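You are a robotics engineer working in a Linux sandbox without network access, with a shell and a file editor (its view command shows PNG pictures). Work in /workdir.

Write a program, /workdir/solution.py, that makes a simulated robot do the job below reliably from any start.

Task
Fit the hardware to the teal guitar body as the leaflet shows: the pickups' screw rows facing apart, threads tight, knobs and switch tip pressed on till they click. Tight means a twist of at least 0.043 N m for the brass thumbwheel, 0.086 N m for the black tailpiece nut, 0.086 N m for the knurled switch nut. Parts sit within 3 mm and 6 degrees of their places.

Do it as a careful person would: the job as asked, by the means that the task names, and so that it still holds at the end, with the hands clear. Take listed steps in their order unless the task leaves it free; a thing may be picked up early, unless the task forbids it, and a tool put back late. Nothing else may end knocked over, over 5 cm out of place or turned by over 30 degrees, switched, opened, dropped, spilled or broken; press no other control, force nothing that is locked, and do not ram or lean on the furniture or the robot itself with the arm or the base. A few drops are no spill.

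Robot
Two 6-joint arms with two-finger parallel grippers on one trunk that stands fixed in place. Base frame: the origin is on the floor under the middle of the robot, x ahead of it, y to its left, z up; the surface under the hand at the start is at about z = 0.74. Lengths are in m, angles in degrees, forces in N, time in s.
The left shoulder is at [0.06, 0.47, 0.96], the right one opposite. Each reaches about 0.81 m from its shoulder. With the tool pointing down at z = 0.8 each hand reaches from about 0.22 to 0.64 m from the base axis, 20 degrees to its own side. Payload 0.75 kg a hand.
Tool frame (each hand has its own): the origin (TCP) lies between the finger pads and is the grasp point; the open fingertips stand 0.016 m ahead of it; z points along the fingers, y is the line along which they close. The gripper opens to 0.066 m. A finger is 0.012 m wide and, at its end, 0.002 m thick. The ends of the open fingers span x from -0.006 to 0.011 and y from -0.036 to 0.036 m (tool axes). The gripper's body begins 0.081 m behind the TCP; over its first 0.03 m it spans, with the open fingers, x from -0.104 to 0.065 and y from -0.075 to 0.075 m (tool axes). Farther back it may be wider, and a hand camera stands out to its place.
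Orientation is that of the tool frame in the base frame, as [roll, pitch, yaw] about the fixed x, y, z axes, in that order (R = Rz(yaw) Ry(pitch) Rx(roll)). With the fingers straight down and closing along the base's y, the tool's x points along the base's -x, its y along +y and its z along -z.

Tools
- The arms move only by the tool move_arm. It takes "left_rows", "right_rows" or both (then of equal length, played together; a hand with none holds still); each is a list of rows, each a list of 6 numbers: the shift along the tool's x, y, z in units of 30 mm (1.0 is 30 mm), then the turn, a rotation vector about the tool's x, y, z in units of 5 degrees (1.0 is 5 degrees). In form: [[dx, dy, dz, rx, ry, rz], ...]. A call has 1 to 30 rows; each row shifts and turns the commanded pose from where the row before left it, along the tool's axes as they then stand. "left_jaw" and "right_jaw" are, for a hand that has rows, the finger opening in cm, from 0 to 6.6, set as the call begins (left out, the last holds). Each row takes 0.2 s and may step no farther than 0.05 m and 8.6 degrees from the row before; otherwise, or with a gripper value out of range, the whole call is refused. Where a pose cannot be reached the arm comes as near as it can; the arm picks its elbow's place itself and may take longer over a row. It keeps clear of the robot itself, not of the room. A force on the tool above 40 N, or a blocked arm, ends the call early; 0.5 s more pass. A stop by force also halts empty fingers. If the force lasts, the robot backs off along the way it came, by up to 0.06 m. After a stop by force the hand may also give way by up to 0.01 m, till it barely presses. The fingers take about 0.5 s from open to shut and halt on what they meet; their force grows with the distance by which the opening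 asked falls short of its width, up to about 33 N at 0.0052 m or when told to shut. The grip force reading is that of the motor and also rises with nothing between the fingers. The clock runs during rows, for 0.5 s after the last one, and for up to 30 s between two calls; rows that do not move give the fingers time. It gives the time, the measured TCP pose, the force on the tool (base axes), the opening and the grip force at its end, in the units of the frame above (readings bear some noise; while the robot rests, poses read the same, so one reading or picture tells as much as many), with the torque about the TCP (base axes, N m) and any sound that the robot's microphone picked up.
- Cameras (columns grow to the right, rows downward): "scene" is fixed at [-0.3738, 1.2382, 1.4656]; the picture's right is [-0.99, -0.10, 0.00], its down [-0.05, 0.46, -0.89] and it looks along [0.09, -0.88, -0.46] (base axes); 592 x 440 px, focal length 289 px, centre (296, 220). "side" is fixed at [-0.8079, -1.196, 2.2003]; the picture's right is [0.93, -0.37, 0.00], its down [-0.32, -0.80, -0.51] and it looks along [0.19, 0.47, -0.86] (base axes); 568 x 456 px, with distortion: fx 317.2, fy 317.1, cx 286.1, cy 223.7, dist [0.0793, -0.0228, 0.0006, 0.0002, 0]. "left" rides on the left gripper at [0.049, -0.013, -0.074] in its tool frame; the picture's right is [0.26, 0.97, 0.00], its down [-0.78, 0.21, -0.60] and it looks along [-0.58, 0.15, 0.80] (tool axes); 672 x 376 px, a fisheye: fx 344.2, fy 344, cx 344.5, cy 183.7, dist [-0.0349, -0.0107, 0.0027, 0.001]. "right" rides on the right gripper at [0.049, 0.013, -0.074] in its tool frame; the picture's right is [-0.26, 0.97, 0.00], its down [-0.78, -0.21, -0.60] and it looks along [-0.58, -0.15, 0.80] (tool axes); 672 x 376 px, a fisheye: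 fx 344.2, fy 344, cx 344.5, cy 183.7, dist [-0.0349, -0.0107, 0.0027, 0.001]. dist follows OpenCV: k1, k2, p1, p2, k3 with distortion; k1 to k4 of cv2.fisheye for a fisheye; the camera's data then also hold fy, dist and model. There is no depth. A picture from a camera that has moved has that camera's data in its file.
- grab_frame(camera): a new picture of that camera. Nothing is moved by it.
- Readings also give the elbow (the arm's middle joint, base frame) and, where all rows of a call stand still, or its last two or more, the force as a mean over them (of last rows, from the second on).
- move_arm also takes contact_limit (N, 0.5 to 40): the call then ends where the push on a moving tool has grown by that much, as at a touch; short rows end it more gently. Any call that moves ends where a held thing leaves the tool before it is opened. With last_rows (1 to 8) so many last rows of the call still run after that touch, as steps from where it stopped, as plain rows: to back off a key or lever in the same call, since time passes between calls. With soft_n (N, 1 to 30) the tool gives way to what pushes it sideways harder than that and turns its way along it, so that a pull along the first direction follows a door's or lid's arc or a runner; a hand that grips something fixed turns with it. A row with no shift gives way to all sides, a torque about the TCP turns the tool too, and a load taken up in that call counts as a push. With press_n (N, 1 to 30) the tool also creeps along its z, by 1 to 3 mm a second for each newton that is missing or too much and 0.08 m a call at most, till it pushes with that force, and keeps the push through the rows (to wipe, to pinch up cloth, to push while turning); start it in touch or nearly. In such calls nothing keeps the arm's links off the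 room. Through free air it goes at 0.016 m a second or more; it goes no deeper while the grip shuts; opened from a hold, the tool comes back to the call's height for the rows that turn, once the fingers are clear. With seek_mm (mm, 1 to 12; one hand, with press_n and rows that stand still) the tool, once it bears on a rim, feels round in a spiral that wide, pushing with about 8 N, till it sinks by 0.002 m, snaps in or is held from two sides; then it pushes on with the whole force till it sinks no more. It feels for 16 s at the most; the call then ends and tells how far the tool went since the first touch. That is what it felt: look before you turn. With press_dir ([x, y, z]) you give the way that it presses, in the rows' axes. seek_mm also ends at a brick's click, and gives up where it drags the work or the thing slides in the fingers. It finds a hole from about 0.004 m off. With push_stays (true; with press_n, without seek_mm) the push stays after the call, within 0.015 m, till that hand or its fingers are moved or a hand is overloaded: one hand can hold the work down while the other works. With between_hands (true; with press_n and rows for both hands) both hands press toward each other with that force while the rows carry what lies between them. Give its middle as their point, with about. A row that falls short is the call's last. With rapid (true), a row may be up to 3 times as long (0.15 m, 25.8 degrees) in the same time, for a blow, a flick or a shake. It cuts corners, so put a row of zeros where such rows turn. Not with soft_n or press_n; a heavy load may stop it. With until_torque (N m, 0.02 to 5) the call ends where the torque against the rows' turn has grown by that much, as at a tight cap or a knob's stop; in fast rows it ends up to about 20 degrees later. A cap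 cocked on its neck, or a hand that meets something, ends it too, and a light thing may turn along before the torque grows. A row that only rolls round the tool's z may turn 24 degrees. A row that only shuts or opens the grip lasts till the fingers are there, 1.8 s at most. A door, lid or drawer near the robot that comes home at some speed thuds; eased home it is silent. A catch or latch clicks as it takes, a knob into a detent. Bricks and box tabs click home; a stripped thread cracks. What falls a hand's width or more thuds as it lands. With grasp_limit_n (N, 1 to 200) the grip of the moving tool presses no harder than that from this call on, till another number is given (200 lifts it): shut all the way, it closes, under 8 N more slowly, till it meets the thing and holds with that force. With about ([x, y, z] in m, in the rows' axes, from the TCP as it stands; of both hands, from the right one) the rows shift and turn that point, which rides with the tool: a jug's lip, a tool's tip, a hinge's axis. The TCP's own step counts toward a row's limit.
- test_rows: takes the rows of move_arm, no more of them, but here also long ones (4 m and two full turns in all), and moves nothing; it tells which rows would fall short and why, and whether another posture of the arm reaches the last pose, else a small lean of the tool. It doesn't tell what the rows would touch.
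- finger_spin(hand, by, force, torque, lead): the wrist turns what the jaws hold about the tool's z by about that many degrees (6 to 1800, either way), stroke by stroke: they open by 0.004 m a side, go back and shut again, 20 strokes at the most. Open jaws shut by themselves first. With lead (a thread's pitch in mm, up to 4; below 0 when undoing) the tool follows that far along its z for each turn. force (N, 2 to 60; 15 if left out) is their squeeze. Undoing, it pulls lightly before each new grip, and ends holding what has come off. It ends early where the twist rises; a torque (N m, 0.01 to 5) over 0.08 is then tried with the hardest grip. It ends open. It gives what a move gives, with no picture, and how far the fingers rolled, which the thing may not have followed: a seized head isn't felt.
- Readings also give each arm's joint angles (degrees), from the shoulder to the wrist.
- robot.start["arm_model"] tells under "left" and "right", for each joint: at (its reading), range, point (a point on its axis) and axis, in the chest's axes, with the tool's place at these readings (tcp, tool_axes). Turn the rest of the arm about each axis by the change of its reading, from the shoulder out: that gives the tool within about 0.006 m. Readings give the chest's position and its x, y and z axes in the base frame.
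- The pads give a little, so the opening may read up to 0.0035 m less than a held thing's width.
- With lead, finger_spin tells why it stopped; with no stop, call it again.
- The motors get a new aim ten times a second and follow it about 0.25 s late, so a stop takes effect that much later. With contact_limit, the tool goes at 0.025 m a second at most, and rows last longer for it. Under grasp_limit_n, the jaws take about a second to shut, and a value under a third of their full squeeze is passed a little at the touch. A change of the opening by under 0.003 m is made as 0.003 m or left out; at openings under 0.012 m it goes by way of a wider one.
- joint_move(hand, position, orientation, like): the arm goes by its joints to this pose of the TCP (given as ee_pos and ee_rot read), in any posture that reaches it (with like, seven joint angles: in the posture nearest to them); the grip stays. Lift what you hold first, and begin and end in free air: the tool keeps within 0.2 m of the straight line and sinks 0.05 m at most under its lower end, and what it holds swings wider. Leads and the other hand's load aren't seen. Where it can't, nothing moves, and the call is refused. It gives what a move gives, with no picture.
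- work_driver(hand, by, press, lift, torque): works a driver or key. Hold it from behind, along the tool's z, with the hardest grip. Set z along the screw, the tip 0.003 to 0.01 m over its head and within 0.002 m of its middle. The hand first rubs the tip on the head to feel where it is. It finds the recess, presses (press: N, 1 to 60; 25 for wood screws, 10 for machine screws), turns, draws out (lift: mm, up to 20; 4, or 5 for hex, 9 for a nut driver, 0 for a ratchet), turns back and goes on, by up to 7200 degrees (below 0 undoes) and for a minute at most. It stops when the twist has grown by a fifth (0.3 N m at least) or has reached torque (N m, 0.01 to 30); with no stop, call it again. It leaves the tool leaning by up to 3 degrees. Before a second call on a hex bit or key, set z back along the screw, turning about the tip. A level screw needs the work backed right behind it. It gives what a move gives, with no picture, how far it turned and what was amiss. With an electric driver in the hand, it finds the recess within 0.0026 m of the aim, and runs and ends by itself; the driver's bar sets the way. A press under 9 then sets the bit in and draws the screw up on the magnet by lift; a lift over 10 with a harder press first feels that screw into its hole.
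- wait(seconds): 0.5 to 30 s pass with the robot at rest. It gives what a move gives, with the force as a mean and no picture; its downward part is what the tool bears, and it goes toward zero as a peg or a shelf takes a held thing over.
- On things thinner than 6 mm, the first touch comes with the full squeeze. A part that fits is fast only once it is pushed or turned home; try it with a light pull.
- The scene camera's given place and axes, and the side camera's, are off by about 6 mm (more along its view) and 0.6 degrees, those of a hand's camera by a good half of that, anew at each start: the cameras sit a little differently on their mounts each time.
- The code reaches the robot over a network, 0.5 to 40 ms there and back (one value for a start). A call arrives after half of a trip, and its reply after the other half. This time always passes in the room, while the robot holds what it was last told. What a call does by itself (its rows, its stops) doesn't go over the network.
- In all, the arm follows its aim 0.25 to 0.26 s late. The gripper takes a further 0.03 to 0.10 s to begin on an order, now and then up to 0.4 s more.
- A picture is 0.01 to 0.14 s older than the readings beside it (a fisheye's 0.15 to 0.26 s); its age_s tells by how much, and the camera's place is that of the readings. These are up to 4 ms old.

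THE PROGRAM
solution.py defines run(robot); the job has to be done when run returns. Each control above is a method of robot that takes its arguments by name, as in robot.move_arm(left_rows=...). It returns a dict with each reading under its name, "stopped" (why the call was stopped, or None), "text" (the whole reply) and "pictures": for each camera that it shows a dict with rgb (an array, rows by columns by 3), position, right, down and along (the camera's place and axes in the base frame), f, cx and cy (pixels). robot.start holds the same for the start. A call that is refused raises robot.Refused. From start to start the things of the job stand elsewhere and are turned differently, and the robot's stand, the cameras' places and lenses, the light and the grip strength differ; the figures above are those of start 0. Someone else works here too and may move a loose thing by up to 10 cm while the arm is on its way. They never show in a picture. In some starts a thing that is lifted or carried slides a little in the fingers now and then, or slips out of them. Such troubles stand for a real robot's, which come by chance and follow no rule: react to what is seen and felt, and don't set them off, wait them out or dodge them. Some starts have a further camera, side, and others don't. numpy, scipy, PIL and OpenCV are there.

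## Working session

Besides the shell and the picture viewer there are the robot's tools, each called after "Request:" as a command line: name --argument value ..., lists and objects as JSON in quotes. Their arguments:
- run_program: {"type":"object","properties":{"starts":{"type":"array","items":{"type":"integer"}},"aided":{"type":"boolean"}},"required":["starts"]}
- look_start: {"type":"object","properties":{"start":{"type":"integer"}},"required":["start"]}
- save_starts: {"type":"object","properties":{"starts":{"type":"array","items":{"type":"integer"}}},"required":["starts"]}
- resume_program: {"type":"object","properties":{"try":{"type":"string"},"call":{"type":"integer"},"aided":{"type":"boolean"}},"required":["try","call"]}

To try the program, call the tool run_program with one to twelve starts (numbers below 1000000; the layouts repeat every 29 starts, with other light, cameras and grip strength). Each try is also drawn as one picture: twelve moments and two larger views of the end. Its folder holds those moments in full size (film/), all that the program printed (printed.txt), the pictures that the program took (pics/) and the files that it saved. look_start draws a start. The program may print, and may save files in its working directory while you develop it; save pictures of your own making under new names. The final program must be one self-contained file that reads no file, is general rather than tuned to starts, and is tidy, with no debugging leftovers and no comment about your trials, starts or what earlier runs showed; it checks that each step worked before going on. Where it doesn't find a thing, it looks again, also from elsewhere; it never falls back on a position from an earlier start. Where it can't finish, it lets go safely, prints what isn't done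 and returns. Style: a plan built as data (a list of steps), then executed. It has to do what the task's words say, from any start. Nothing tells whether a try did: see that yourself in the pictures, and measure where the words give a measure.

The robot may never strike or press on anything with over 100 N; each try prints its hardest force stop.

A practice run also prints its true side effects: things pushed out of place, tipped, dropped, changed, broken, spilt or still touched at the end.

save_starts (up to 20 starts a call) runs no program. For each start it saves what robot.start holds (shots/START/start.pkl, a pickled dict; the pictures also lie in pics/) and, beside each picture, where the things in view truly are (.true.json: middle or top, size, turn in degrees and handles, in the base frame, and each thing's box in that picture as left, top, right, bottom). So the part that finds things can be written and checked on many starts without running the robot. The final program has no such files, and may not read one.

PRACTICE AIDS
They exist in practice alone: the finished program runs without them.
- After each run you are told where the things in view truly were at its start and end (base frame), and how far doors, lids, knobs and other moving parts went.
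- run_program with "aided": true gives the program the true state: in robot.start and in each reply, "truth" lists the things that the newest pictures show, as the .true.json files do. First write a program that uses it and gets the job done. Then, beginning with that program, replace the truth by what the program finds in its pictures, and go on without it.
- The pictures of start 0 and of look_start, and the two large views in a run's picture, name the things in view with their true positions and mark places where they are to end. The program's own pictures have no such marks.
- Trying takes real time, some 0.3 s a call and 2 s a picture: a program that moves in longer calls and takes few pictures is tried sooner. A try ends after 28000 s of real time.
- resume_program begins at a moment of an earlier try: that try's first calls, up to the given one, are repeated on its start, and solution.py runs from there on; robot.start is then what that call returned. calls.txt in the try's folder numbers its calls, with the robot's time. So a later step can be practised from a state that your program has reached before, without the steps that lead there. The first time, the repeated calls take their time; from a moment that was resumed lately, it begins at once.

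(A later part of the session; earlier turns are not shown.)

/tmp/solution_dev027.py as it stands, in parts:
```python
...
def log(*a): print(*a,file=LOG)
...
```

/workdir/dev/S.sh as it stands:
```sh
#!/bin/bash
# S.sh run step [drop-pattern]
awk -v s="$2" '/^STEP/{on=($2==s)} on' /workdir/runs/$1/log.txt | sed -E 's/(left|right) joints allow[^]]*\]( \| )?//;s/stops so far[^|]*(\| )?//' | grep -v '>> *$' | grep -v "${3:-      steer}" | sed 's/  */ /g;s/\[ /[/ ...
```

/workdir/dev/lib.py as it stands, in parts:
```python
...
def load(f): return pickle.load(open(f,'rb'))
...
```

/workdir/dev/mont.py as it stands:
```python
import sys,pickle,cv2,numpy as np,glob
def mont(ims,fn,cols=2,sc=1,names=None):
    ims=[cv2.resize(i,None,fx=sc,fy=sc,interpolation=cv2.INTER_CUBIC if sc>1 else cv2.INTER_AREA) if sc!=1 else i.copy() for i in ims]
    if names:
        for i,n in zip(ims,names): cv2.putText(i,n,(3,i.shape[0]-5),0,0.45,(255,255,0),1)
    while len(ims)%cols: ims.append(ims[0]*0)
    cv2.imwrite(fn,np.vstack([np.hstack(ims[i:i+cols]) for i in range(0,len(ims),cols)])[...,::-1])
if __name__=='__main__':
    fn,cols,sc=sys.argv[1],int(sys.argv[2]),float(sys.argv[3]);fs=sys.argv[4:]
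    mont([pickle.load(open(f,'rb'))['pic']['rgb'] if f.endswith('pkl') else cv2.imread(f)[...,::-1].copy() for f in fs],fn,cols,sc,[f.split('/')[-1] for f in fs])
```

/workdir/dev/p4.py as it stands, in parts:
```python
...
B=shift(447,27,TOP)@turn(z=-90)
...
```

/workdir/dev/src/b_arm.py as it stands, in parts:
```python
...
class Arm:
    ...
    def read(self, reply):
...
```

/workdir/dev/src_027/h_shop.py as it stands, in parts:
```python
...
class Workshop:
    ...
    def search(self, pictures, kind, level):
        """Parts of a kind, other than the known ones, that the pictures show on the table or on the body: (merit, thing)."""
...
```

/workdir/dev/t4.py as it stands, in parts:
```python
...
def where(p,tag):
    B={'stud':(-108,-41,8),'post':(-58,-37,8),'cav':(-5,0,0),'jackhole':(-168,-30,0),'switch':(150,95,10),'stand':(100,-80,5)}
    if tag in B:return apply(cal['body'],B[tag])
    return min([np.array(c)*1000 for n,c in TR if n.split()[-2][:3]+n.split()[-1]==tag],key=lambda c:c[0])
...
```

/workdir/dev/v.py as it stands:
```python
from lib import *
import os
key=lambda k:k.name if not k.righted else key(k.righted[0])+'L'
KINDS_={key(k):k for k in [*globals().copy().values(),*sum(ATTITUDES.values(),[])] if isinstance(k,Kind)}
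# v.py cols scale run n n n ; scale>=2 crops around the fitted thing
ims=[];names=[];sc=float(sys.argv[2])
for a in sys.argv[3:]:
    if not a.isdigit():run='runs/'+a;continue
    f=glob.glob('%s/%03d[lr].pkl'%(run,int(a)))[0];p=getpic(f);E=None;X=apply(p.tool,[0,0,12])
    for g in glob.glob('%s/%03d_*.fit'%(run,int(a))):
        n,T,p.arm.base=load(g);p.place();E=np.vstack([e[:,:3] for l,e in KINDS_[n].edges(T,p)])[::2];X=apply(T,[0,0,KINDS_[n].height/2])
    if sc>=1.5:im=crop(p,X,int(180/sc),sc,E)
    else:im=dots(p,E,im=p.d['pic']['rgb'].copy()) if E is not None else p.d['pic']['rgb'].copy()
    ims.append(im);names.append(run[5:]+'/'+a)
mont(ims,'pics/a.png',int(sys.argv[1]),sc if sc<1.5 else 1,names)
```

```bash
cd /workdir; python3 dev/v.py 4 2 029_start128 122 123 124 125 126 127 128 130  029_start134 78 79 80 81 82 83 84 85; python3 - <<'E'
import pickle,glob
for n in range(77,87):
    d=pickle.load(open(glob.glob('/workdir/runs/029_start134/%03d[lr].pkl'%n)[0],'rb'))
    print(n,[(t['name'][-8:],t['centre'],t['foot_top_z'],t['yaw'],t['tilt']) for t in d['truth'] if 'tailpiece' in t['name'] or 'body' in t['name']])
for n in range(122,131):
    d=pickle.load(open(glob.glob('/workdir/runs/029_start128/%03d[lr].pkl'%n)[0],'rb'))
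    print(n,[(t['centre'],t['foot_top_z'],t['tilt']) for t in d['truth'] if 'knob' in t['name'] or 'panel' in t['name']])
E
grep -E "^#(49[0-9]|50[0-9]|51[0-9]|52[0-5]) " runs/029_start134/trace.txt | sed -E 's/  */ /g;s/from.* to /to /;s/felt.*new \[[^]]*\]//' | cut -c1-220
```

```text
77 [('tar body', [0.453, 0.027, 0.776], [0.743, 0.809], -90.0, 0), ('ailpiece', [0.455, 0.138, 0.796], [0.789, 0.803], 90.0, 0), ('iece nut', [0.368, 0.014, 0.794], [0.787, 0.8], 167.0, 0), ('iece nut', [0.67, -0.491, 0.747], [0.74, 0.753], -54.0, 0)]
78 [('tar body', [0.453, 0.027, 0.776], [0.743, 0.809], -90.0, 0), ('ailpiece', [0.455, 0.138, 0.796], [0.789, 0.803], 90.0, 0), ('iece nut', [0.368, 0.013, 0.794], [0.787, 0.801], 167.0, 0), ('iece nut', [0.67, -0.491, 0.747], [0.74, 0.753], -54.0, 0)]
79 [('tar body', [0.453, 0.027, 0.776], [0.743, 0.809], -90.0, 0), ('ailpiece', [0.455, 0.138, 0.796], [0.789, 0.803], 90.0, 0), ('iece nut', [0.495, 0.137, 0.827], [0.821, 0.834], -175.0, 1)]
80 [('tar body', [0.452, 0.013, 0.776], [0.743, 0.809], -91.0, 0), ('ailpiece', [0.455, 0.124, 0.796], [0.789, 0.803], 89.0, 0), ('iece nut', [0.497, 0.123, 0.809], [0.802, 0.815], -167.0, 0), (' leaflet', [0.785, 0.025, 0.873], [0.74, 1.005], -94.0, 0)]
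81 [('tar body', [0.452, 0.013, 0.776], [0.743, 0.809], -91.0, 0), ('ailpiece', [0.455, 0.124, 0.796], [0.789, 0.803], 89.0, 0), ('iece nut', [0.496, 0.123, 0.809], [0.802, 0.815], -93.0, 0), (' leaflet', [0.785, 0.025, 0.873], [0.74, 1.005], -94.0, 0)]
82 [('tar body', [0.451, 0.022, 0.776], [0.743, 0.809], -90.0, 0), ('ailpiece', [0.451, 0.132, 0.796], [0.789, 0.803], 90.0, 0), ('iece nut', [0.492, 0.132, 0.809], [0.802, 0.815], -46.0, 0)]
83 [('tar body', [0.451, 0.028, 0.776], [0.743, 0.809], -89.0, 0), ('ailpiece', [0.449, 0.139, 0.796], [0.789, 0.803], 91.0, 0), ('iece nut', [0.49, 0.14, 0.808], [0.802, 0.815], -55.0, 0)]
84 [('tar body', [0.451, 0.028, 0.776], [0.743, 0.809], -89.0, 0), ('ailpiece', [0.449, 0.139, 0.796], [0.789, 0.803], 91.0, 0), ('iece nut', [0.49, 0.14, 0.808], [0.802, 0.815], -55.0, 0), ('iece nut', [0.67, -0.491, 0.747], [0.74, 0.753], -54.0, 0)]
85 [('tar body', [0.451, 0.028, 0.776], [0.743, 0.809], -89.0, 0), ('ailpiece', [0.449, 0.139, 0.796], [0.789, 0.803], 91.0, 0), ('iece nut', [0.49, 0.14, 0.808], [0.802, 0.815], -55.0, 0)]
86 [('tar body', [0.451, 0.028, 0.776], [0.743, 0.809], -89.0, 0), ('ailpiece', [0.449, 0.139, 0.796], [0.789, 0.803], 91.0, 0), ('iece nut', [0.49, 0.14, 0.808], [0.802, 0.815], -55.0, 0)]
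122 [([0.393, 0.067, 0.787], [0.771, 0.803], 0), ([0.385, 0.123, 0.802], [0.792, 0.811], 0), ([0.396, 0.048, 0.802], [0.792, 0.811], 0), ([0.39, 0.085, 0.802], [0.792, 0.811], 0), ([0.678, -0.278, 0.75], [0.74, 0.759], 0)]
123 [([0.393, 0.067, 0.787], [0.771, 0.803], 0), ([0.385, 0.123, 0.802], [0.792, 0.811], 0), ([0.39, 0.085, 0.802], [0.792, 0.811], 0), ([0.678, -0.277, 0.75], [0.74, 0.76], 1)]
124 [([0.393, 0.067, 0.787], [0.771, 0.803], 0), ([0.385, 0.123, 0.802], [0.792, 0.811], 0), ([0.39, 0.085, 0.802], [0.792, 0.811], 0), ([0.678, -0.275, 0.751], [0.741, 0.76], 1)]
125 [([0.393, 0.067, 0.787], [0.771, 0.803], 0), ([0.385, 0.123, 0.802], [0.792, 0.811], 0), ([0.396, 0.048, 0.802], [0.792, 0.811], 0)]
126 [([0.393, 0.068, 0.787], [0.771, 0.803], 0), ([0.385, 0.124, 0.802], [0.792, 0.811], 0)]
127 [([0.393, 0.068, 0.787], [0.771, 0.803], 0), ([0.385, 0.124, 0.802], [0.792, 0.811], 0), ([0.396, 0.049, 0.802], [0.792, 0.811], 0)]
128 [([0.393, 0.068, 0.787], [0.771, 0.803], 0), ([0.385, 0.124, 0.802], [0.792, 0.811], 0), ([0.396, 0.049, 0.802], [0.792, 0.811], 0)]
129 [([0.393, 0.068, 0.787], [0.771, 0.803], 0), ([0.385, 0.124, 0.802], [0.792, 0.811], 0)]
130 [([0.393, 0.068, 0.787], [0.771, 0.803], 0), ([0.385, 0.124, 0.802], [0.792, 0.811], 0), ([0.396, 0.049, 0.802], [0.792, 0.811], 0)]
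#490 l 2 None {} to [38.71 46.94 59.42 -2.49 71.18 -2.02] q [38.68 48.31 59.6 -2.39 70.88 -2.04]  xyz [492.55 135.86 827.02] F [ 16. -13. 3.]
#491 l 2 None {} to [38.62 47.9 58.46 -2.46 71.32 -2.13] q [38.68 48.28 59.1 -2.38 71.17 -2.04]  xyz [493.88 134.69 830.19] F [-18. 12. 0.]
#492 l 2 None {} to [38.56 47.35 59.58 -2.46 70.7 -2.12] q [38.66 48.28 59.33 -2.38 71.09 -2.01]  xyz [493.24 135.67 828.9 ] F [ 8. -7. 3.]
#493 l 2 None {} to [38.8 48.46 58.78 -2.47 70.44 -1.86] q [38.72 48.78 59.3 -2.39 70.78 -1.99]  xyz [492.84 134.56 824.54] F [-19. 16. 3.]
#494 l 2 None {} to [38.45 47.95 59.64 -2.45 70.28 -2.2 ] q [38.72 48.79 59.23 -2.39 70.78 -2.04]  xyz [492.91 134.55 824.45] F [ 8. -8. 8.]
#495 l 2 None {} to [38.45 48.36 59.51 -2.44 70.38 -2.25] q [38.71 48.76 59.35 -2.39 70.65 -2.09]  xyz [493.03 134.57 824.43] F [ 10. -11. 11.]
#496 l 2 None {} to [38.46 48.45 59.44 -2.42 70.9 -2.31] q [38.72 48.68 59.39 -2.34 70.63 -2.14]  xyz [492.79 134.65 824.53] F [-10. 5. 3.]
#497 l 2 None {} to [38.45 48.42 59.37 -2.39 70.7 -2.35] q [38.7 48.68 59.39 -2.28 70.64 -2.17]  xyz [492.79 134.64 824.54] F [-2. -0. 4.]
#498 l 2 None {} to [38.44 48.44 59.45 -2.36 70.43 -2.39] q [38.7 48.68 59.39 -2.28 70.63 -2.27]  xyz [492.79 134.64 824.44] F [-1. -1. 6.]
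#499 l 2 None {} to [38.43 48.42 59.53 -2.34 70.29 -2.45] q [38.7 48.69 59.38 -2.23 70.63 -2.38]  xyz [492.89 134.65 824.44] F [ 5. -8. 10.]
#501 l 3 None {} to [ 39.1 48.45 58.56 -2.72 70.75 -23.17] q [ 39.12 48.68 59.33 -3.1 70.76 -22.54]  xyz [492.02 133.57 825.03] F [-24. 19. -8.]
#502 l 4 None {} to [ 39.12 44.56 58.13 -3.15 70.74 -22.54] q [ 39.21 48.69 59.03 -3.37 70.84 -22.81]  xyz [493.02 132.74 826.36] F [ 8. -7. -20.]
#503 l 2 None {} to [ 39.21 47.02 58.67 -3.39 70.83 -22.81] q [ 39.19 48.7 59.06 -3.35 70.66 -22.88]  xyz [493.4 132.84 825.95] F [10. -9. -3.]
#504 l 3 24.8 {} to [ 39.19 46.87 58.75 -3.4 70.76 -22.81] q [ 39.18 48.7 59.21 -3.49 70.67 -22.86]  xyz [493.3 133.76 825.34] F [ 14. -13. -2.]
#505 l 3 None {} to [ 39.19 44.92 57.58 -3.45 72.51 -22.62] q [ 39.2 47.57 58.24 -3.51 72.45 -22.89]  xyz [494.1 132.86 841.19] F [ 5. -6. -6.]
#506 l 4 26.8 {} to [38.57 43.56 61.56 -2.5 69.63 0.2 ] q [38.72 46.17 61.9 -2.71 69.57 -0.15]  xyz [491.17 137.35 836.38] F [ 18. -14. -4.]
#507 l 4 None {} to [38.81 44.69 65.21 -2.71 64.75 0.52] q [38.7 46.06 65.15 -2.7 65.13 0.32]  xyz [490.27 138.48 821.28] F [ 12. -10. 6.]
#508 l 2 None {} to [38.94 45.96 63.77 -2.73 65.49 0.62] q [38.7 45.99 64.61 -2.7 65.09 0.42]  xyz [492.7 136.53 824.5 ] F [-14. 13. 2.]
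#509 l 2 None {} to [38.94 45.05 65.34 -2.75 64.3 0.7 ] q [38.81 46.07 65.08 -2.76 64.45 0.6 ]  xyz [492.09 135.79 821.77] F [ 7. -6. 4.]
#510 l 2 None {} to [38.66 44.4 65.14 -2.73 64.98 0.38] q [38.78 45.99 65.15 -2.71 64.76 0.56]  xyz [490.98 137.23 821.62] F [-2. 0. -1.]
#512 l 8 None {'until_torque': 0.3} to [ 38.66 44.43 64.96 -2.71 64.98 156. ] q [ 37.99 45.9 65.63 -3.7 65.68 141.61]  xyz [492.93 149.04 820.15] F [-9. 7. -1.]
#513 l 4 None {} to [ 39.29 46.26 63.15 -3.81 66.18 143. ] q [ 38.31 46.47 64.59 -4.5 66.63 142.04]  xyz [493.44 147.94 820.33] F [-21. 24. 3.]
#514 l 3 None {} to [ 39.55 47.02 61.76 -4.43 67.76 143.13] q [ 38.52 47.44 62.66 -5.02 68.37 142.23]  xyz [494.65 146.75 820.28] F [-25. 31. 5.]
#515 l 3 None {} to [ 39.73 47.68 60.4 -4.92 69.3 143.25] q [ 38.92 48.11 61.3 -5.54 69.13 142.93]  xyz [495.69 143.35 820.74] F [-20. 30. 0.]
#516 l 2 None {} to [ 39.92 47.63 60.26 -5.44 69.49 143.77] q [ 39.18 48.2 61.13 -6.09 69.09 143.93]  xyz [496.09 142.47 820.84] F [-14. 29. 2.]
#517 l 2 None {} to [ 40.13 47.52 60.12 -5.95 69.66 144.3 ] q [ 39.72 48.53 60.47 -5.89 69.35 144.47]  xyz [493.8 136.59 820.87] F [-14. 29. -3.]
#519 l 20 0 {'until_torque': 0.10749999999999998} to [ 40.14 47.5 59.57 -5.84 69.54 -156. ] q [ 40.21 48.72 60.15 -5.51 69.83 134.12]  xyz [489.97 132.27 820.77] F [ 9. -8. 5.]
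#520 l 3 25.8 {} to [ 40.09 48.67 60.63 -5.67 69.67 134.16] q [ 39.82 48.68 60.14 -5.8 69.59 134.28]  xyz [493.42 135.38 821.2 ] F [-9. 10. -1.]
#521 l 4 None {} to [ 40.05 44.54 58.32 -5.71 72.02 134.17] q [ 40.01 46.81 59.14 -5.62 71.45 134.34]  xyz [494.34 131.74 844.46] F [-1. 0. -7.]
#522 l 14 26.8 {} to [38.37 44.13 60.74 -2.5 70.01 38.6 ] q [38.59 46.37 61.16 -2.5 69.99 39.04]  xyz [492.81 137.12 837.91] F [ 7. -6. -4.]
#523 l 6 None {} to [38.31 45.78 65.49 -2.55 63.43 39.07] q [38.57 44.9 65.04 -2.41 64.78 38.69]  xyz [494.05 136.35 832.49] F [ 1. -2. 24.]
#524 l 1 None {'until_torque': 0.3} to [38.37 45.34 65.91 -2.56 64.42 57. ] q [38.62 44.78 65.33 -2.2 64.09 56.72]  xyz [494.07 134.27 832.56] F [-3. 0. 20.]
#525 l 5 None {} to [38.23 46.02 65.39 -2.36 63.8 56.73] q [38.63 44.77 65.4 -2.26 64.01 56.86]  xyz [494.19 134.29 832.55] F [-17. 11. 19.]
```

View /workdir/pics/a.png

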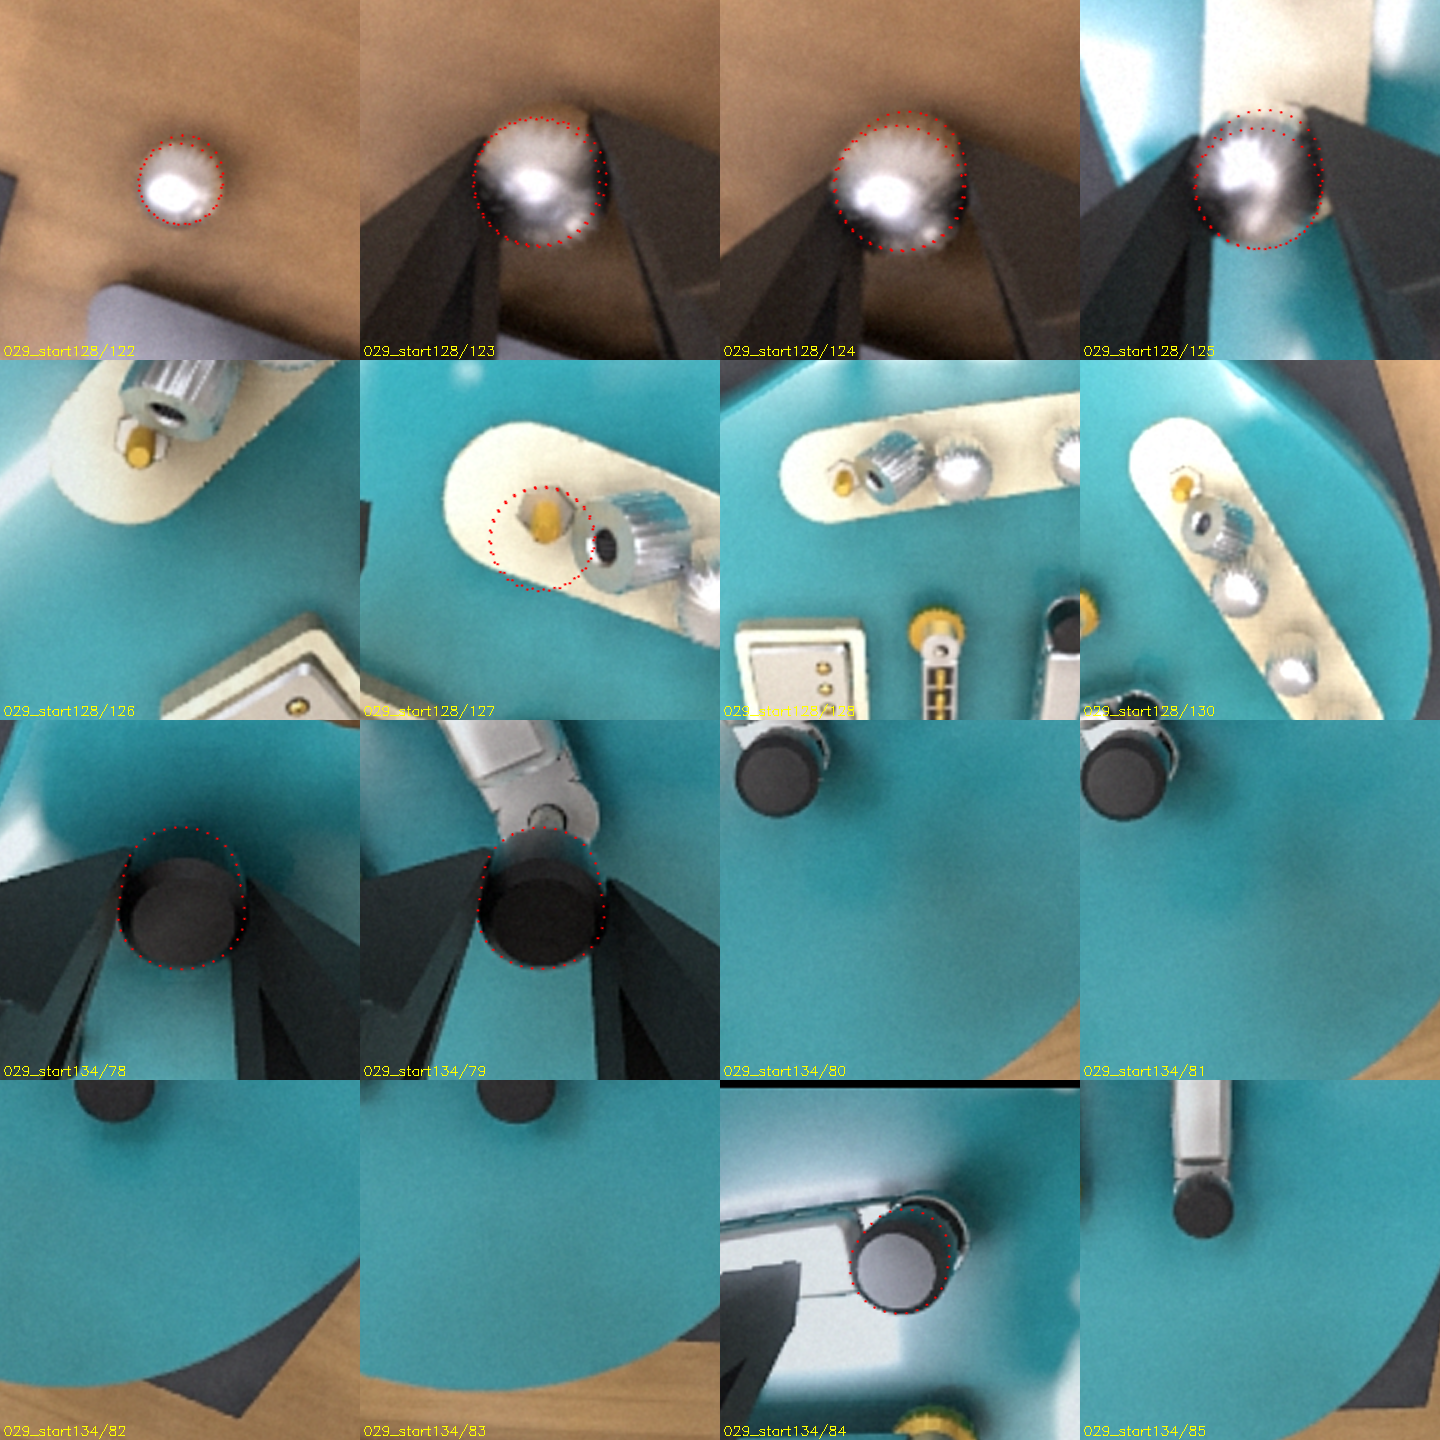

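```bash
cd /workdir; python3 - <<'E'
import glob,re
for f in sorted(glob.glob('runs/02[79]_*/log.txt')):
    step=None;out={}
    for l in open(f):
        if l.startswith('STEP'):step=int(l.split()[1])
        if step in(12,13,14,15):
            w=l.split()
            if not w:continue
            o=out.setdefault(step,[])
            v=re.search(r'\[([^]]*)\]',l)
            if l.startswith('    in hand'):o.append('h%s(%s)'%(w[-1],','.join(v.group(1).split()[0:5:2])))
            elif w[0] in('in','down','seek'):x=[float(a) for a in v.group(1).split()];o.append('%s%.1f/%.1f'%(w[0][0],x[2],(x[0]**2+x[1]**2)**.5))
            elif w[0]=='press':o.append('p%s:%s'%(w[1],v.group(1).split()[2]))
            elif 'TROUBLE' in l:o.append('TR')
            elif '>>' in l and('click' in l or 'snap' in l):o.append('CLICK')
    for s,o in out.items():print(f[5:17],s,' '.join(o)[-190:])
E
```

```text
029_start117 12 TR TR TR TR TR TR TR TR TR TR
029_start117 13 TR TR TR TR TR TR TR TR TR TR
029_start117 14 TR TR TR TR TR TR TR TR TR TR
029_start123 12 h59/70(-0.7,0.1,-0.1) h65/70(-0.3,-0.2,-0.3) h53/69(-0.5,-0.1,-0.1) h64/70(-0.5,-0.1,0.) i6.4/0.5 d2.4/0.1 CLICK p9:1.15
029_start123 13 h56/71(-0.1,-0.1,0.) h57/68(0.,-0.,-0.2) h58/71(-0.,0.,-0.1) h67/72(-0.2,0.2,0.) i6.6/0.3 d2.6/0.0 CLICK p9:0.72
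029_start123 14 h60/68(-1.3,-0.4,-0.1) h65/67(-1.4,-0.3,-0.1) h65/70(-0.,-0.2,-0.3) h65/70(-0.2,-0.,0.) i6.6/0.7 d2.9/0.8 CLICK p9:0.29
029_start123 15 h55/70(-0.3,0.,-0.) h63/70(-0.4,0.1,-0.3) h55/68(-0.2,0.3,-0.1) h73/70(-0.3,0.3,-0.1) i5.9/0.3 d3.4/0.2 CLICK p9:0.31
029_start128 12 h72/65(-0.1,-1.1,-0.) h45/66(0.1,-1.1,0.) h61/70(0.4,-0.5,-0.4) h58/69(0.3,-0.1,0.) i6.6/0.4 d1.9/0.4 CLICK p9:-0.1
029_start128 13 h54/63(0.3,-0.2,-0.1) h49/63(2.5,-4.,0.1) h67/73(0.8,-0.6,-0.3) h64/73(0.5,-0.,-0.1) i5.7/0.6 d1.6/1.0 CLICK p9:-0.24
029_start128 14 h60/62(-0.7,-1.6,0.) h53/62(-0.3,-2.1,0.) i7.0/1.8 d4.3/2.0 CLICK p9:0.85
029_start128 15 h52/63(-2.8,-2.,-12.2) h51/62(2.8,-0.1,-0.2) h34/58(-1.5,-0.3,-0.) i6.6/0.4 d6.8/2.0 p9:-7.9 TR
029_start129 12 h45/64(-0.4,-0.4,-0.1) h59/62(-0.4,-0.2,-0.) i6.1/0.2 d2.0/0.3 CLICK p9:0.58
029_start129 13 h46/61(-1.7,0.,0.1) h50/60(-1.5,0.6,-0.1) i6.2/0.2 d3.5/0.9 CLICK p9:1.94
029_start129 14 h49/62(-0.8,0.1,-0.) h57/63(-1.3,0.4,-0.) i5.4/0.5 d2.3/0.4 CLICK p9:0.77
029_start129 15 h60/65(-0.8,0.3,-0.) h69/64(-1.2,0.6,0.) i6.5/0.4 d2.3/0.2 CLICK p9:0.69
029_start130 12 h49/78(-0.9,-1.1,0.1) h80/75(-0.8,-1.2,-0.3) h73/71(0.6,0.2,-0.5) h54/71(0.4,2.1,-0.1) i5.6/0.2 d3.0/0.2 CLICK p9:0.69
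029_start130 13 h60/77(0.5,-0.6,-0.) h77/77(0.4,-0.7,-0.7) h68/72(0.3,0.1,-0.4) h50/70(0.1,0.4,-0.1) i6.4/0.6 d2.0/0.4 CLICK p9:-0.52
029_start130 14 h67/75(-0.5,-0.2,-0.) h81/76(-0.4,-0.5,-0.5) h71/72(0.,0.,-0.6) h57/73(-0.1,0.3,-0.2) i5.0/0.1 d2.9/0.5 CLICK p9:-0.22
029_start130 15 h74/77(-0.3,-0.1,-0.4) h67/77(-0.4,-0.2,-0.2) i5.8/0.5 d2.1/0.4 CLICK p9:0.03
029_start134 12 h61/72(-0.7,0.2,-0.1) h76/73(-1.1,0.4,-0.5) h70/68(-0.6,-0.1,-0.4) h55/68(1.1,-0.1,-0.4) h50/68(0.7,0.4,-0.) i5.8/0.3 d3.0/0.4 CLICK p9:1.5
029_start134 13 h59/74(-0.6,-0.6,-0.1) h71/74(-0.7,-0.7,0.1) h62/68(0.,0.,-0.4) h57/70(-0.3,0.3,-0.) i6.8/1.2 d1.8/0.8 CLICK p9:0.47
029_start134 14 h79/74(-1.2,1.3,-0.3) h68/74(-1.,0.7,-0.1) i12.3/3.8 s5.7/8.0 d10.8/3.5 h53/74(-1.3,0.4,-0.) i11.5/3.3 s5.5/5.3 d8.7/2.8 h57/72(-2.1,0.8,0.2) i11.0/3.4 s1.6/0.7 d2.6/1.5 CLICK p9:0.67
029_start134 15 h71/74(-2.6,1.3,-0.3) h66/73(-2.4,1.,-0.3) i10.3/3.7 s1.1/2.6 d3.4/0.8 CLICK p9:-0.49
029_start135 12 h50/65(-1.,0.2,-0.) h58/65(2.3,-0.7,0.) h35/67(-1.5,-0.3,-0.) i6.7/1.0 d3.2/1.1 CLICK p9:-1.53
029_start135 13 h54/72(-0.3,-0.3,-0.) h54/74(-0.5,-0.2,0.1) h66/70(1.,-0.4,-0.4) h59/70(0.6,0.1,-0.1) i6.1/0.4 d2.0/0.2 CLICK p9:-0.42
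029_start135 14 h69/72(0.2,-0.6,-0.) h64/72(0.1,0.4,-0.) i5.4/0.5 d1.6/0.8 CLICK p9:0.52
029_start135 15 h71/72(-0.2,-0.4,-0.2) h72/72(-0.1,-0.6,0.1) i6.4/0.7 d2.9/1.0 CLICK p9:-0.1
029_start138 12 h50/74(-0.4,-0.4,-0.2) h58/74(-1.,-0.,0.2) h73/74(1.5,-0.5,-0.4) h67/73(-0.2,-0.4,-0.6) h50/72(-0.1,-0.,0.) i5.9/0.2 d2.6/0.6 CLICK p9:1.83
029_start138 13 h78/75(-0.9,-0.2,-0.3) h72/75(-0.7,-0.6,-0.1) i6.5/1.0 d1.7/0.5 CLICK p9:0.66
029_start138 14 h65/74(-0.5,-0.,-0.2) h75/74(-0.4,-0.2,-0.2) i5.4/0.3 d3.1/0.2 CLICK p9:0.17
029_start138 15 h56/74(-0.8,0.8,0.) h61/74(-0.6,0.4,0.1) i6.3/0.6 d2.3/0.3 CLICK p9:-0.27
029_start142 12 
```

```bash
cd /workdir; python3 - <<'E'
import glob,re
n=0
for f in sorted(glob.glob('runs/02[79]_*/trace.txt')):
    for l in open(f):
        if "'until_torque': 0.3" in l:
            n+=1
            to=[float(x) for x in re.search(r'to \[([^]]*)\]',l).group(1).split()];q=[float(x) for x in re.search(r' q \[([^]]*)\]',l).group(1).split()]
            if abs(to[5]-q[5])>3:print(f[5:17],l.split()[0],to[5],q[5],l[l.index('xyz'):].strip())
print(n)
E
dev/S.sh 029_start128 4 | tail -n +70 | cut -c1-130; dev/S.sh 029_start135 18 | tail -32| cut -c1-130;  dev/S.sh 029_start138 8 | tail -42| cut -c1-130
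```

```text
029_start123 #457 156.0 132.8 xyz [546.8  197.09 817.49] F [-4.  1. -0.]
029_start129 #719 156.0 -28.84 xyz [406.7   33.22 819.33] F [ 2. -4.  4.]
029_start134 #512 156.0 141.61 xyz [492.93 149.04 820.15] F [-9.  7. -1.]
029_start134 #569 156.0 149.23 xyz [489.6  139.12 819.72] F [-0. -1.  0.]
029_start134 #1059 156.0 150.93 xyz [398.41 135.33 819.42] F [-2.  3. -1.]
029_start138 #492 156.0 137.37 xyz [496.01 148.34 817.16] F [ 1. -0.  1.]
029_start138 #590 156.0 141.78 xyz [491.   146.48 818.07] F [0. 0. 1.]
1038
 #360 >> stopped in row 10 (left hand): the torque grew by the amount asked
 stroke 2654 T [0.34 -2.02 1.68] -0.01 t696 #361 gap 18.5 ff 33 F [-2. 1. -0.] 
 #363 >> stopped in row 12 (left hand): the torque grew by the amount asked
 stroke 2654 T [-0.28 -3.34 6.55] 0.01 t706 #364 gap 4.4 ff 33 F [-9. 8. -2.] 

TROUBLE the fingers lost the thumbwheel t706 #364 gap 4.4 ff 33 F [-9. 8. -2.] 
 body [2.41 -0.05 0.33 0.05 -0.02 -0.28] 61 66
 strokes 27 -30 lean 16 rise 0 leeway 2.4
 #376 >> stopped in row 10 (left hand): the torque grew by the amount asked
 stroke 2683 T [-1.67 1.45 0.3] -0.0 t722 #377 gap 18.5 ff 33 F [-7. 6. 0.] 
 stroke 2683 [0.79 -4.41 4.75] -0.1 t733 #380 gap 4.8 ff 33 F [-9. 5. 5.] 

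TROUBLE the fingers lost the thumbwheel t733 #380 gap 4.8 ff 33 F [-9. 5. 5.] 
 body [-0. -0.56 0.19 0.01 -0.05 0.] 62 68
 strokes 27 -30 lean 16 rise 0 leeway 2.4
 #391 >> stopped in row 10 (left hand): the torque grew by the amount asked
 stroke 2713 T [0.56 -0.55 -0.42] -0.02 t748 #392 gap 18.5 ff 33 F [3. -4. 0.] 
 body [-0.18 -0.38 -0.76 0.04 0.06 0.15] 69 75
 released p61 thumbwheel [0.2 0.1 -0.4 0.7 0.5 -0.] 78/92
 truth [([-60.0, 38.0, 6.0], [2, 10], -107.0, 0)]
== saved 4 call 396
 stroke 715 [-1. 1.62 -0.74] 0.08 t1918 #1140 gap 16.8 ff 33 F [4. 4. -0.] 
 stroke 831 [-0.59 1.32 -1.75] 0.03 t1924 #1142 gap 16.8 ff 33 F [9. 7. 3.] 
 stroke 947 [-1.16 2.05 1.36] 0.05 t1930 #1145 gap 16.5 ff 33 F [22. 14. 5.] 
 stroke 1063 [-0.42 1.33 0.86] 0.01 t1937 #1148 gap 17.7 ff 34 F [-12. -6. 1.] 
 stroke 1179 [-1.62 1.75 -0.13] 0.1 t1943 #1150 gap 16.5 ff 32 F [-16. -8. 0.] 
 stroke 1295 [-1.65 1.57 0.51] 0.08 t1949 #1152 gap 16.5 ff 33 F [-20. -10. 0.] 
 stroke 1410 [-3.43 2.67 -1.88] 0.14 t1955 #1154 gap 16.8 ff 33 F [-5. -1. 1.] 
 stroke 1526 [-1.28 1.15 -1.62] 0.04 t1961 #1156 gap 16.5 ff 32 F [16. 12. 1.] 
 strokes -27 42 lean 6 rise 0 leeway 2.4
 stroke 1594 [1.15 -0.32 3.15] 0.06 t1973 #1164 gap 16.5 ff 33 F [-2. -1. 4.] 
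 stroke 1662 [-0.13 -0.38 1.61] 0.12 t1978 #1167 gap 17.7 ff 33 F [12. 7. 0.] 
 stroke 1729 [-0.19 -0.35 0.01] 0.1 t1986 #1170 gap 16.8 ff 33 F [-15. -9. -1.] 
 stroke 1797 [-0.27 -0.47 -1.04] 0.05 t1992 #1172 gap 18.0 ff 32 F [2. 3. -0.] 
 stroke 1866 [-1.07 -0.08 -1.86] 0.04 t1999 #1174 gap 16.8 ff 33 F [-2. -0. -0.] 
 stroke 1934 [0.2 -0.49 0.42] 0.03 t2005 #1176 gap 17.7 ff 33 F [15. 10. 3.] 
 stroke 2002 [-1.29 0.02 -0.86] 0.04 t2012 #1178 gap 16.8 ff 33 F [6. 4. -0.] 
 stroke 2069 [-0.41 -0.36 1.86] 0.04 t2018 #1180 gap 16.5 ff 34 F [-7. -3. -0.] 
 stroke 2069 [1.79 -0.7 4.51] 0.04 t2024 #1182 gap 6.0 ff 33 F [3. 2. 2.] 

TROUBLE the fingers lost the switch nut t2024 #1182 gap 6.0 ff 33 F [3. 2. 2.] 
 body [0.39 0.92 0.14 -0.03 -0. 0.48] 79 79
 strokes -36 36 lean 6 rise 0 leeway 2.4
 #1196 >> stopped in row 8 (right hand): the torque grew by the amount asked
 stroke 2096 T [-0.07 1.33 -0.06] -0.1 t2043 #1197 gap 16.8 ff 33 F [-14. -9. -2.] 
 #1199 >> stopped in row 10 (right hand): the torque grew by the amount asked
 stroke 2123 T [0.66 1.89 0.09] -0.21 t2049 #1200 gap 16.8 ff 33 F [8. 4. 2.] 
 #1203 >> stopped in row 6 (right hand): the torque grew by the amount asked
 stroke 2125 T [-1.58 -0.51 0.82] -0.08 t2055 #1204 gap 17.7 ff 33 F [-21. -12. -0.] 
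 body [-0.21 0.65 0.08 -0.01 -0.01 -0.1] 25 31
 released p142 switch nut [-0.7 1.2 2.3 -0. -0.2 -0.] 46/54
 truth [([-110.0, 41.0, 16.0], [9, 22], -94.0, 0), ([-110.0, -41.0, 16.0], [9, 22], -80.0, 0)]
== saved 18 call 1208
 pulled [1.06 0.73 6.65 0.89 -0.19 -20.24] t1006 #582 gap 16.6 ff 31 F [-3. 4. -20.] 
 strokes 156 -156 lean 0 rise 4.5 leeway 1.5
 #589 >> stopped in row 8 (left hand): the torque grew by the amount asked
 #596 >> stopped in row 11 (left hand): the held thing left the tool
 stroke 21 [-8.83 -13.21 -0.25] 0.01 t1028 #597 gap 0.0 ff 23 F [-5. 6. -0.] 
 strokes -117 -156 lean 0 rise 0 leeway 2.4
 stroke 21 [-0.63 1.53 -0.9] -0.02 t1042 #604 gap 0.0 ff 24 F [4. -3. 2.] 

TROUBLE the fingers lost the tailpiece nut t1042 #604 gap 0.0 ff 24 F [4. -3. 2.] 
 body [11.17 -17.84 2.47 -0.14 -0.09 5.33] 246 402
 body [-1.39 0.62 -0.23 0. -0.01 -0.15] 22 31
 relocated p92 tailpiece nut [0.9 -0.2 9. -1.4 6.5 0.] 75/108
 strokes 156 -156 lean 0 rise 4.5 leeway 1.5
 stroke 311 [-0.54 -1.94 -0.03] 0.01 t1065 #617 gap 16.6 ff 31 F [-10. 5. 1.] 
 stroke 621 [-0.05 -1.74 -0.23] 0.01 t1076 #619 gap 16.3 ff 30 F [-8. 4. -0.] 
 stroke 931 [-0.25 -1.64 -1.53] -0.05 t1088 #621 gap 16.6 ff 31 F [-8. 5. -0.] 
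 stroke 1242 [-1.28 -1.48 -0.01] -0.05 t1103 #628 gap 16.6 ff 32 F [-0. -2. 0.] 
 stroke 1553 [-1.58 -1.26 -0.84] -0.05 t1114 #631 gap 16.6 ff 31 F [4. -4. -0.] 
 strokes -108 -156 lean 0 rise 0 leeway 2.4
 stroke 1600 [-0.32 0.22 -2.25] -0.03 t1124 #638 gap 16.3 ff 31 F [-0. -1. 1.] 
 stroke 1648 [1.23 -0.38 0.45] -0.01 t1130 #641 gap 16.6 ff 32 F [-1. 1. 5.] 
 stroke 1695 [0.12 -0.1 0.26] -0.04 t1135 #643 gap 16.3 ff 31 F [1. -1. 7.] 
 stroke 1742 [0.32 -0.39 -0.05] 0.01 t1141 #645 gap 16.3 ff 31 F [4. -3. 6.] 
 stroke 1790 [0.32 -0.19 -0.25] -0.03 t1147 #647 gap 16.6 ff 31 F [7. -5. 8.] 
 stroke 1837 [0.63 -0.38 -0.66] -0.05 t1152 #649 gap 16.6 ff 31 F [5. -3. 9.] 
 stroke 1883 [0.22 -0.19 -0.56] -0.02 t1160 #651 gap 16.6 ff 31 F [2. -1. 7.] 
 stroke 1930 [1.02 -0.49 -0.55] -0.11 t1166 #653 gap 16.6 ff 31 F [-5. 5. 3.] 
 stroke 1977 [0.93 -0.29 -1.65] -0.02 t1172 #655 gap 17.0 ff 31 F [-2. 3. 3.] 
 stroke 2025 [0.31 0.1 0.45] -0.08 t1180 #659 gap 17.0 ff 31 F [11. -11. 3.] 
 stroke 2071 [0.42 0.1 0.25] -0.08 t1186 #661 gap 17.0 ff 31 F [5. -6. -1.] 
 stroke 2118 [-0.58 0.99 -1.95] -0.06 t1191 #663 gap 17.0 ff 31 F [1. -2. -0.] 
 stroke 2165 [-1. 1.48 -1.54] -0.13 t1196 #665 gap 17.0 ff 31 F [1. -4. -1.] 
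 #668 >> stopped in row 7 (left hand): the torque grew by the amount asked
 stroke 2174 T [-0.51 0.98 -0.74] 0.12 t1202 #669 gap 17.0 ff 31 F [-0. 1. -0.] 
 #671 >> stopped in row 7 (left hand): the torque grew by the amount asked
 stroke 2176 T [-0.51 1.08 -0.65] 0.15 t1207 #672 gap 16.3 ff 31 F [-3. 2. -0.] 
 #674 >> stopped in row 7 (left hand): the torque grew by the amount asked
 stroke 2179 T [-0.01 1.6 -0.46] 0.18 t1211 #675 gap 16.3 ff 31 F [-2. 3. 1.] 
 body [-2.34 -2.1 0.25 0.03 -0.05 1.11] 154 174
 released p93 tailpiece nut [-0. 2.1 0.4 -0.1 0.5 -0.] 28/48
 truth [([-111.0, 43.0, 16.0], [9, 22], 8.0, 0)]
== saved 8 call 679
```

```bash
cd /workdir; cat > /tmp/m3.py <<'E'
exec(open('/workdir/dev/lib.py').read())
from scipy.optimize import minimize
M=load('runs/030_start117/map.pk')
T=np.array([m[1] for m in M]);B=np.array(['short' in m[3] for m in M])
def S_(p):return np.array([[p[2],p[3],p[4],p[5]],[p[2],-p[3],p[4],p[5]],[p[6],0,p[7],p[8]]]+([[0,0,p[9],p[10]]] if len(p)>9 else []))
def clear(p,T):
    S=S_(p);P=T[:,:3,:3]@S[:,:3].T+T[:,:3,3:]
    dx,dz=P[:,0]-p[0],P[:,2]-p[1]
    return (np.hypot(np.maximum(dx,0),np.maximum(dz,0))-S[:,3]).min(1)
print(len(M),B.sum())
for p in ([143,831,2,30,-60,72,-102,-127,46],[143,831,2,30,-60,72,-102,-127,46,-190,50]):
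    r=minimize(lambda p:np.logaddexp(0,np.where(B,1,-1)*clear(p,T)/2).sum(),np.array(p,float),method='BFGS')
    c=clear(r.x,T);print(round(r.fun),((c<0)!=B).sum(),r.x.round(),'worst blocked',np.sort(c[B])[-8:].round(),'worst free',np.sort(c[~B])[:5].round())
    for i in np.argsort(-c*B)[:4]:print(M[i][0],T[i,:3,3].round(),(T[i,:3,3]-200*T[i,:3,2]).round(),c[i].round(),M[i][3][:150].replace('\n',' '))
E
python3 /tmp/m3.py; cat dev/p4.py | head -40
```

```text
950 253
126 43 [ 139.  831.    3.   28.  -66.   80. -105. -128.   46.] worst blocked [ 5.  6.  7.  7.  8. 13. 17. 29.] worst free [-9. -8. -7. -6. -6.]
left [214. 347. 887.] [ 134.  454. 1036.] 29.0 left hand would fall short: row 4 (row 4: the arm would meet the robot's body; short by 0.003 m and 1.0 degrees; no clear posture reaches the last pos
right [204.  39. 843.] [ 239.   47. 1040.] 17.0 right hand would fall short: row 4 (row 4: the arm would meet the robot's body; short by 0.012 m and 4.0 degrees; no clear posture reaches the last po
left [201. 350. 852.] [ 220.  281. 1039.] 13.0 left hand would fall short: row 4 (row 4: the arm would meet the robot's body; short by 0.015 m and 4.0 degrees; another posture of the arm reaches th
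right [ 226. -494.  811.] [ 228. -492. 1011.] 8.0 right hand would fall short: row 4 (row 4: the arm would meet the robot's body; short by 0.013 m and 4.0 degrees; no clear posture reaches the last po
126 43 [ 139.  831.    3.   28.  -66.   80. -105. -128.   46. -190.   50.] worst blocked [ 5.  6.  7.  7.  8. 13. 17. 29.] worst free [-9. -8. -7. -6. -6.]
left [214. 347. 887.] [ 134.  454. 1036.] 29.0 left hand would fall short: row 4 (row 4: the arm would meet the robot's body; short by 0.003 m and 1.0 degrees; no clear posture reaches the last pos
right [204.  39. 843.] [ 239.   47. 1040.] 17.0 right hand would fall short: row 4 (row 4: the arm would meet the robot's body; short by 0.012 m and 4.0 degrees; no clear posture reaches the last po
left [201. 350. 852.] [ 220.  281. 1039.] 13.0 left hand would fall short: row 4 (row 4: the arm would meet the robot's body; short by 0.015 m and 4.0 degrees; another posture of the arm reaches th
right [ 226. -494.  811.] [ 228. -492. 1011.] 8.0 right hand would fall short: row 4 (row 4: the arm would meet the robot's body; short by 0.013 m and 4.0 degrees; no clear posture reaches the last po
from lib import *
import time
st=load('/workdir/runs/010_start0/001l_cal.pkl')['read'];A=[Arm(Fake(st),h) for h in('left','right')]
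B=shift(447,27,TOP)@turn(z=-90)
def seat_of(step): return (PLAN[11].seat if step.host is PANEL else PLAN[18].seat if step.host else np.eye(4))@step.seat
def trial(i,kind,p,aboard=False,V=()):
    step=PLAN[i];T=[Thing(x.kind,B@seat_of(x),True) for x in PLAN[:i]];R=Relief(B,T);t=Thing(kind,p,aboard);w='';t0=time.time()
    try:
        for n in range(7):
            leg=route(A,R,B,t,raised(B@seat_of(step),step.floor),step.care,list(V));G=leg.start@leg.approach;e=leg.ends[leg.end];E=e@leg.grasp
            w+='%s%s%.0f>%.0f(%.0f) '%(leg.arm.name[0].upper(),'*'*(not np.allclose(leg.grasp,leg.approach)),180-tilt(G),(180-tilt(E))*np.sign(-E[2,0]),leg.cost);t.pose=e;t.aboard=e[2,3]>770
            if leg.last and t.kind.righted:t.pose=e@t.kind.righted[1];t.kind=t.kind.righted[0]
            elif leg.last:break
    except Trouble:w+='FAIL'
    return w+' %.0fs'%(time.time()-t0)
if __name__=='__main__':
    print(trial(7,TAILPIECE,shift(837,385,740)@turn(z=71)))
    for yaw in (0,30,60):print(yaw,trial(7,TAILPIECE,shift(810,385,740)@turn(z=yaw)))
    for x in (790,800,810,820):print(x,trial(8,CAP_NUT,shift(x,-420,740)))
```

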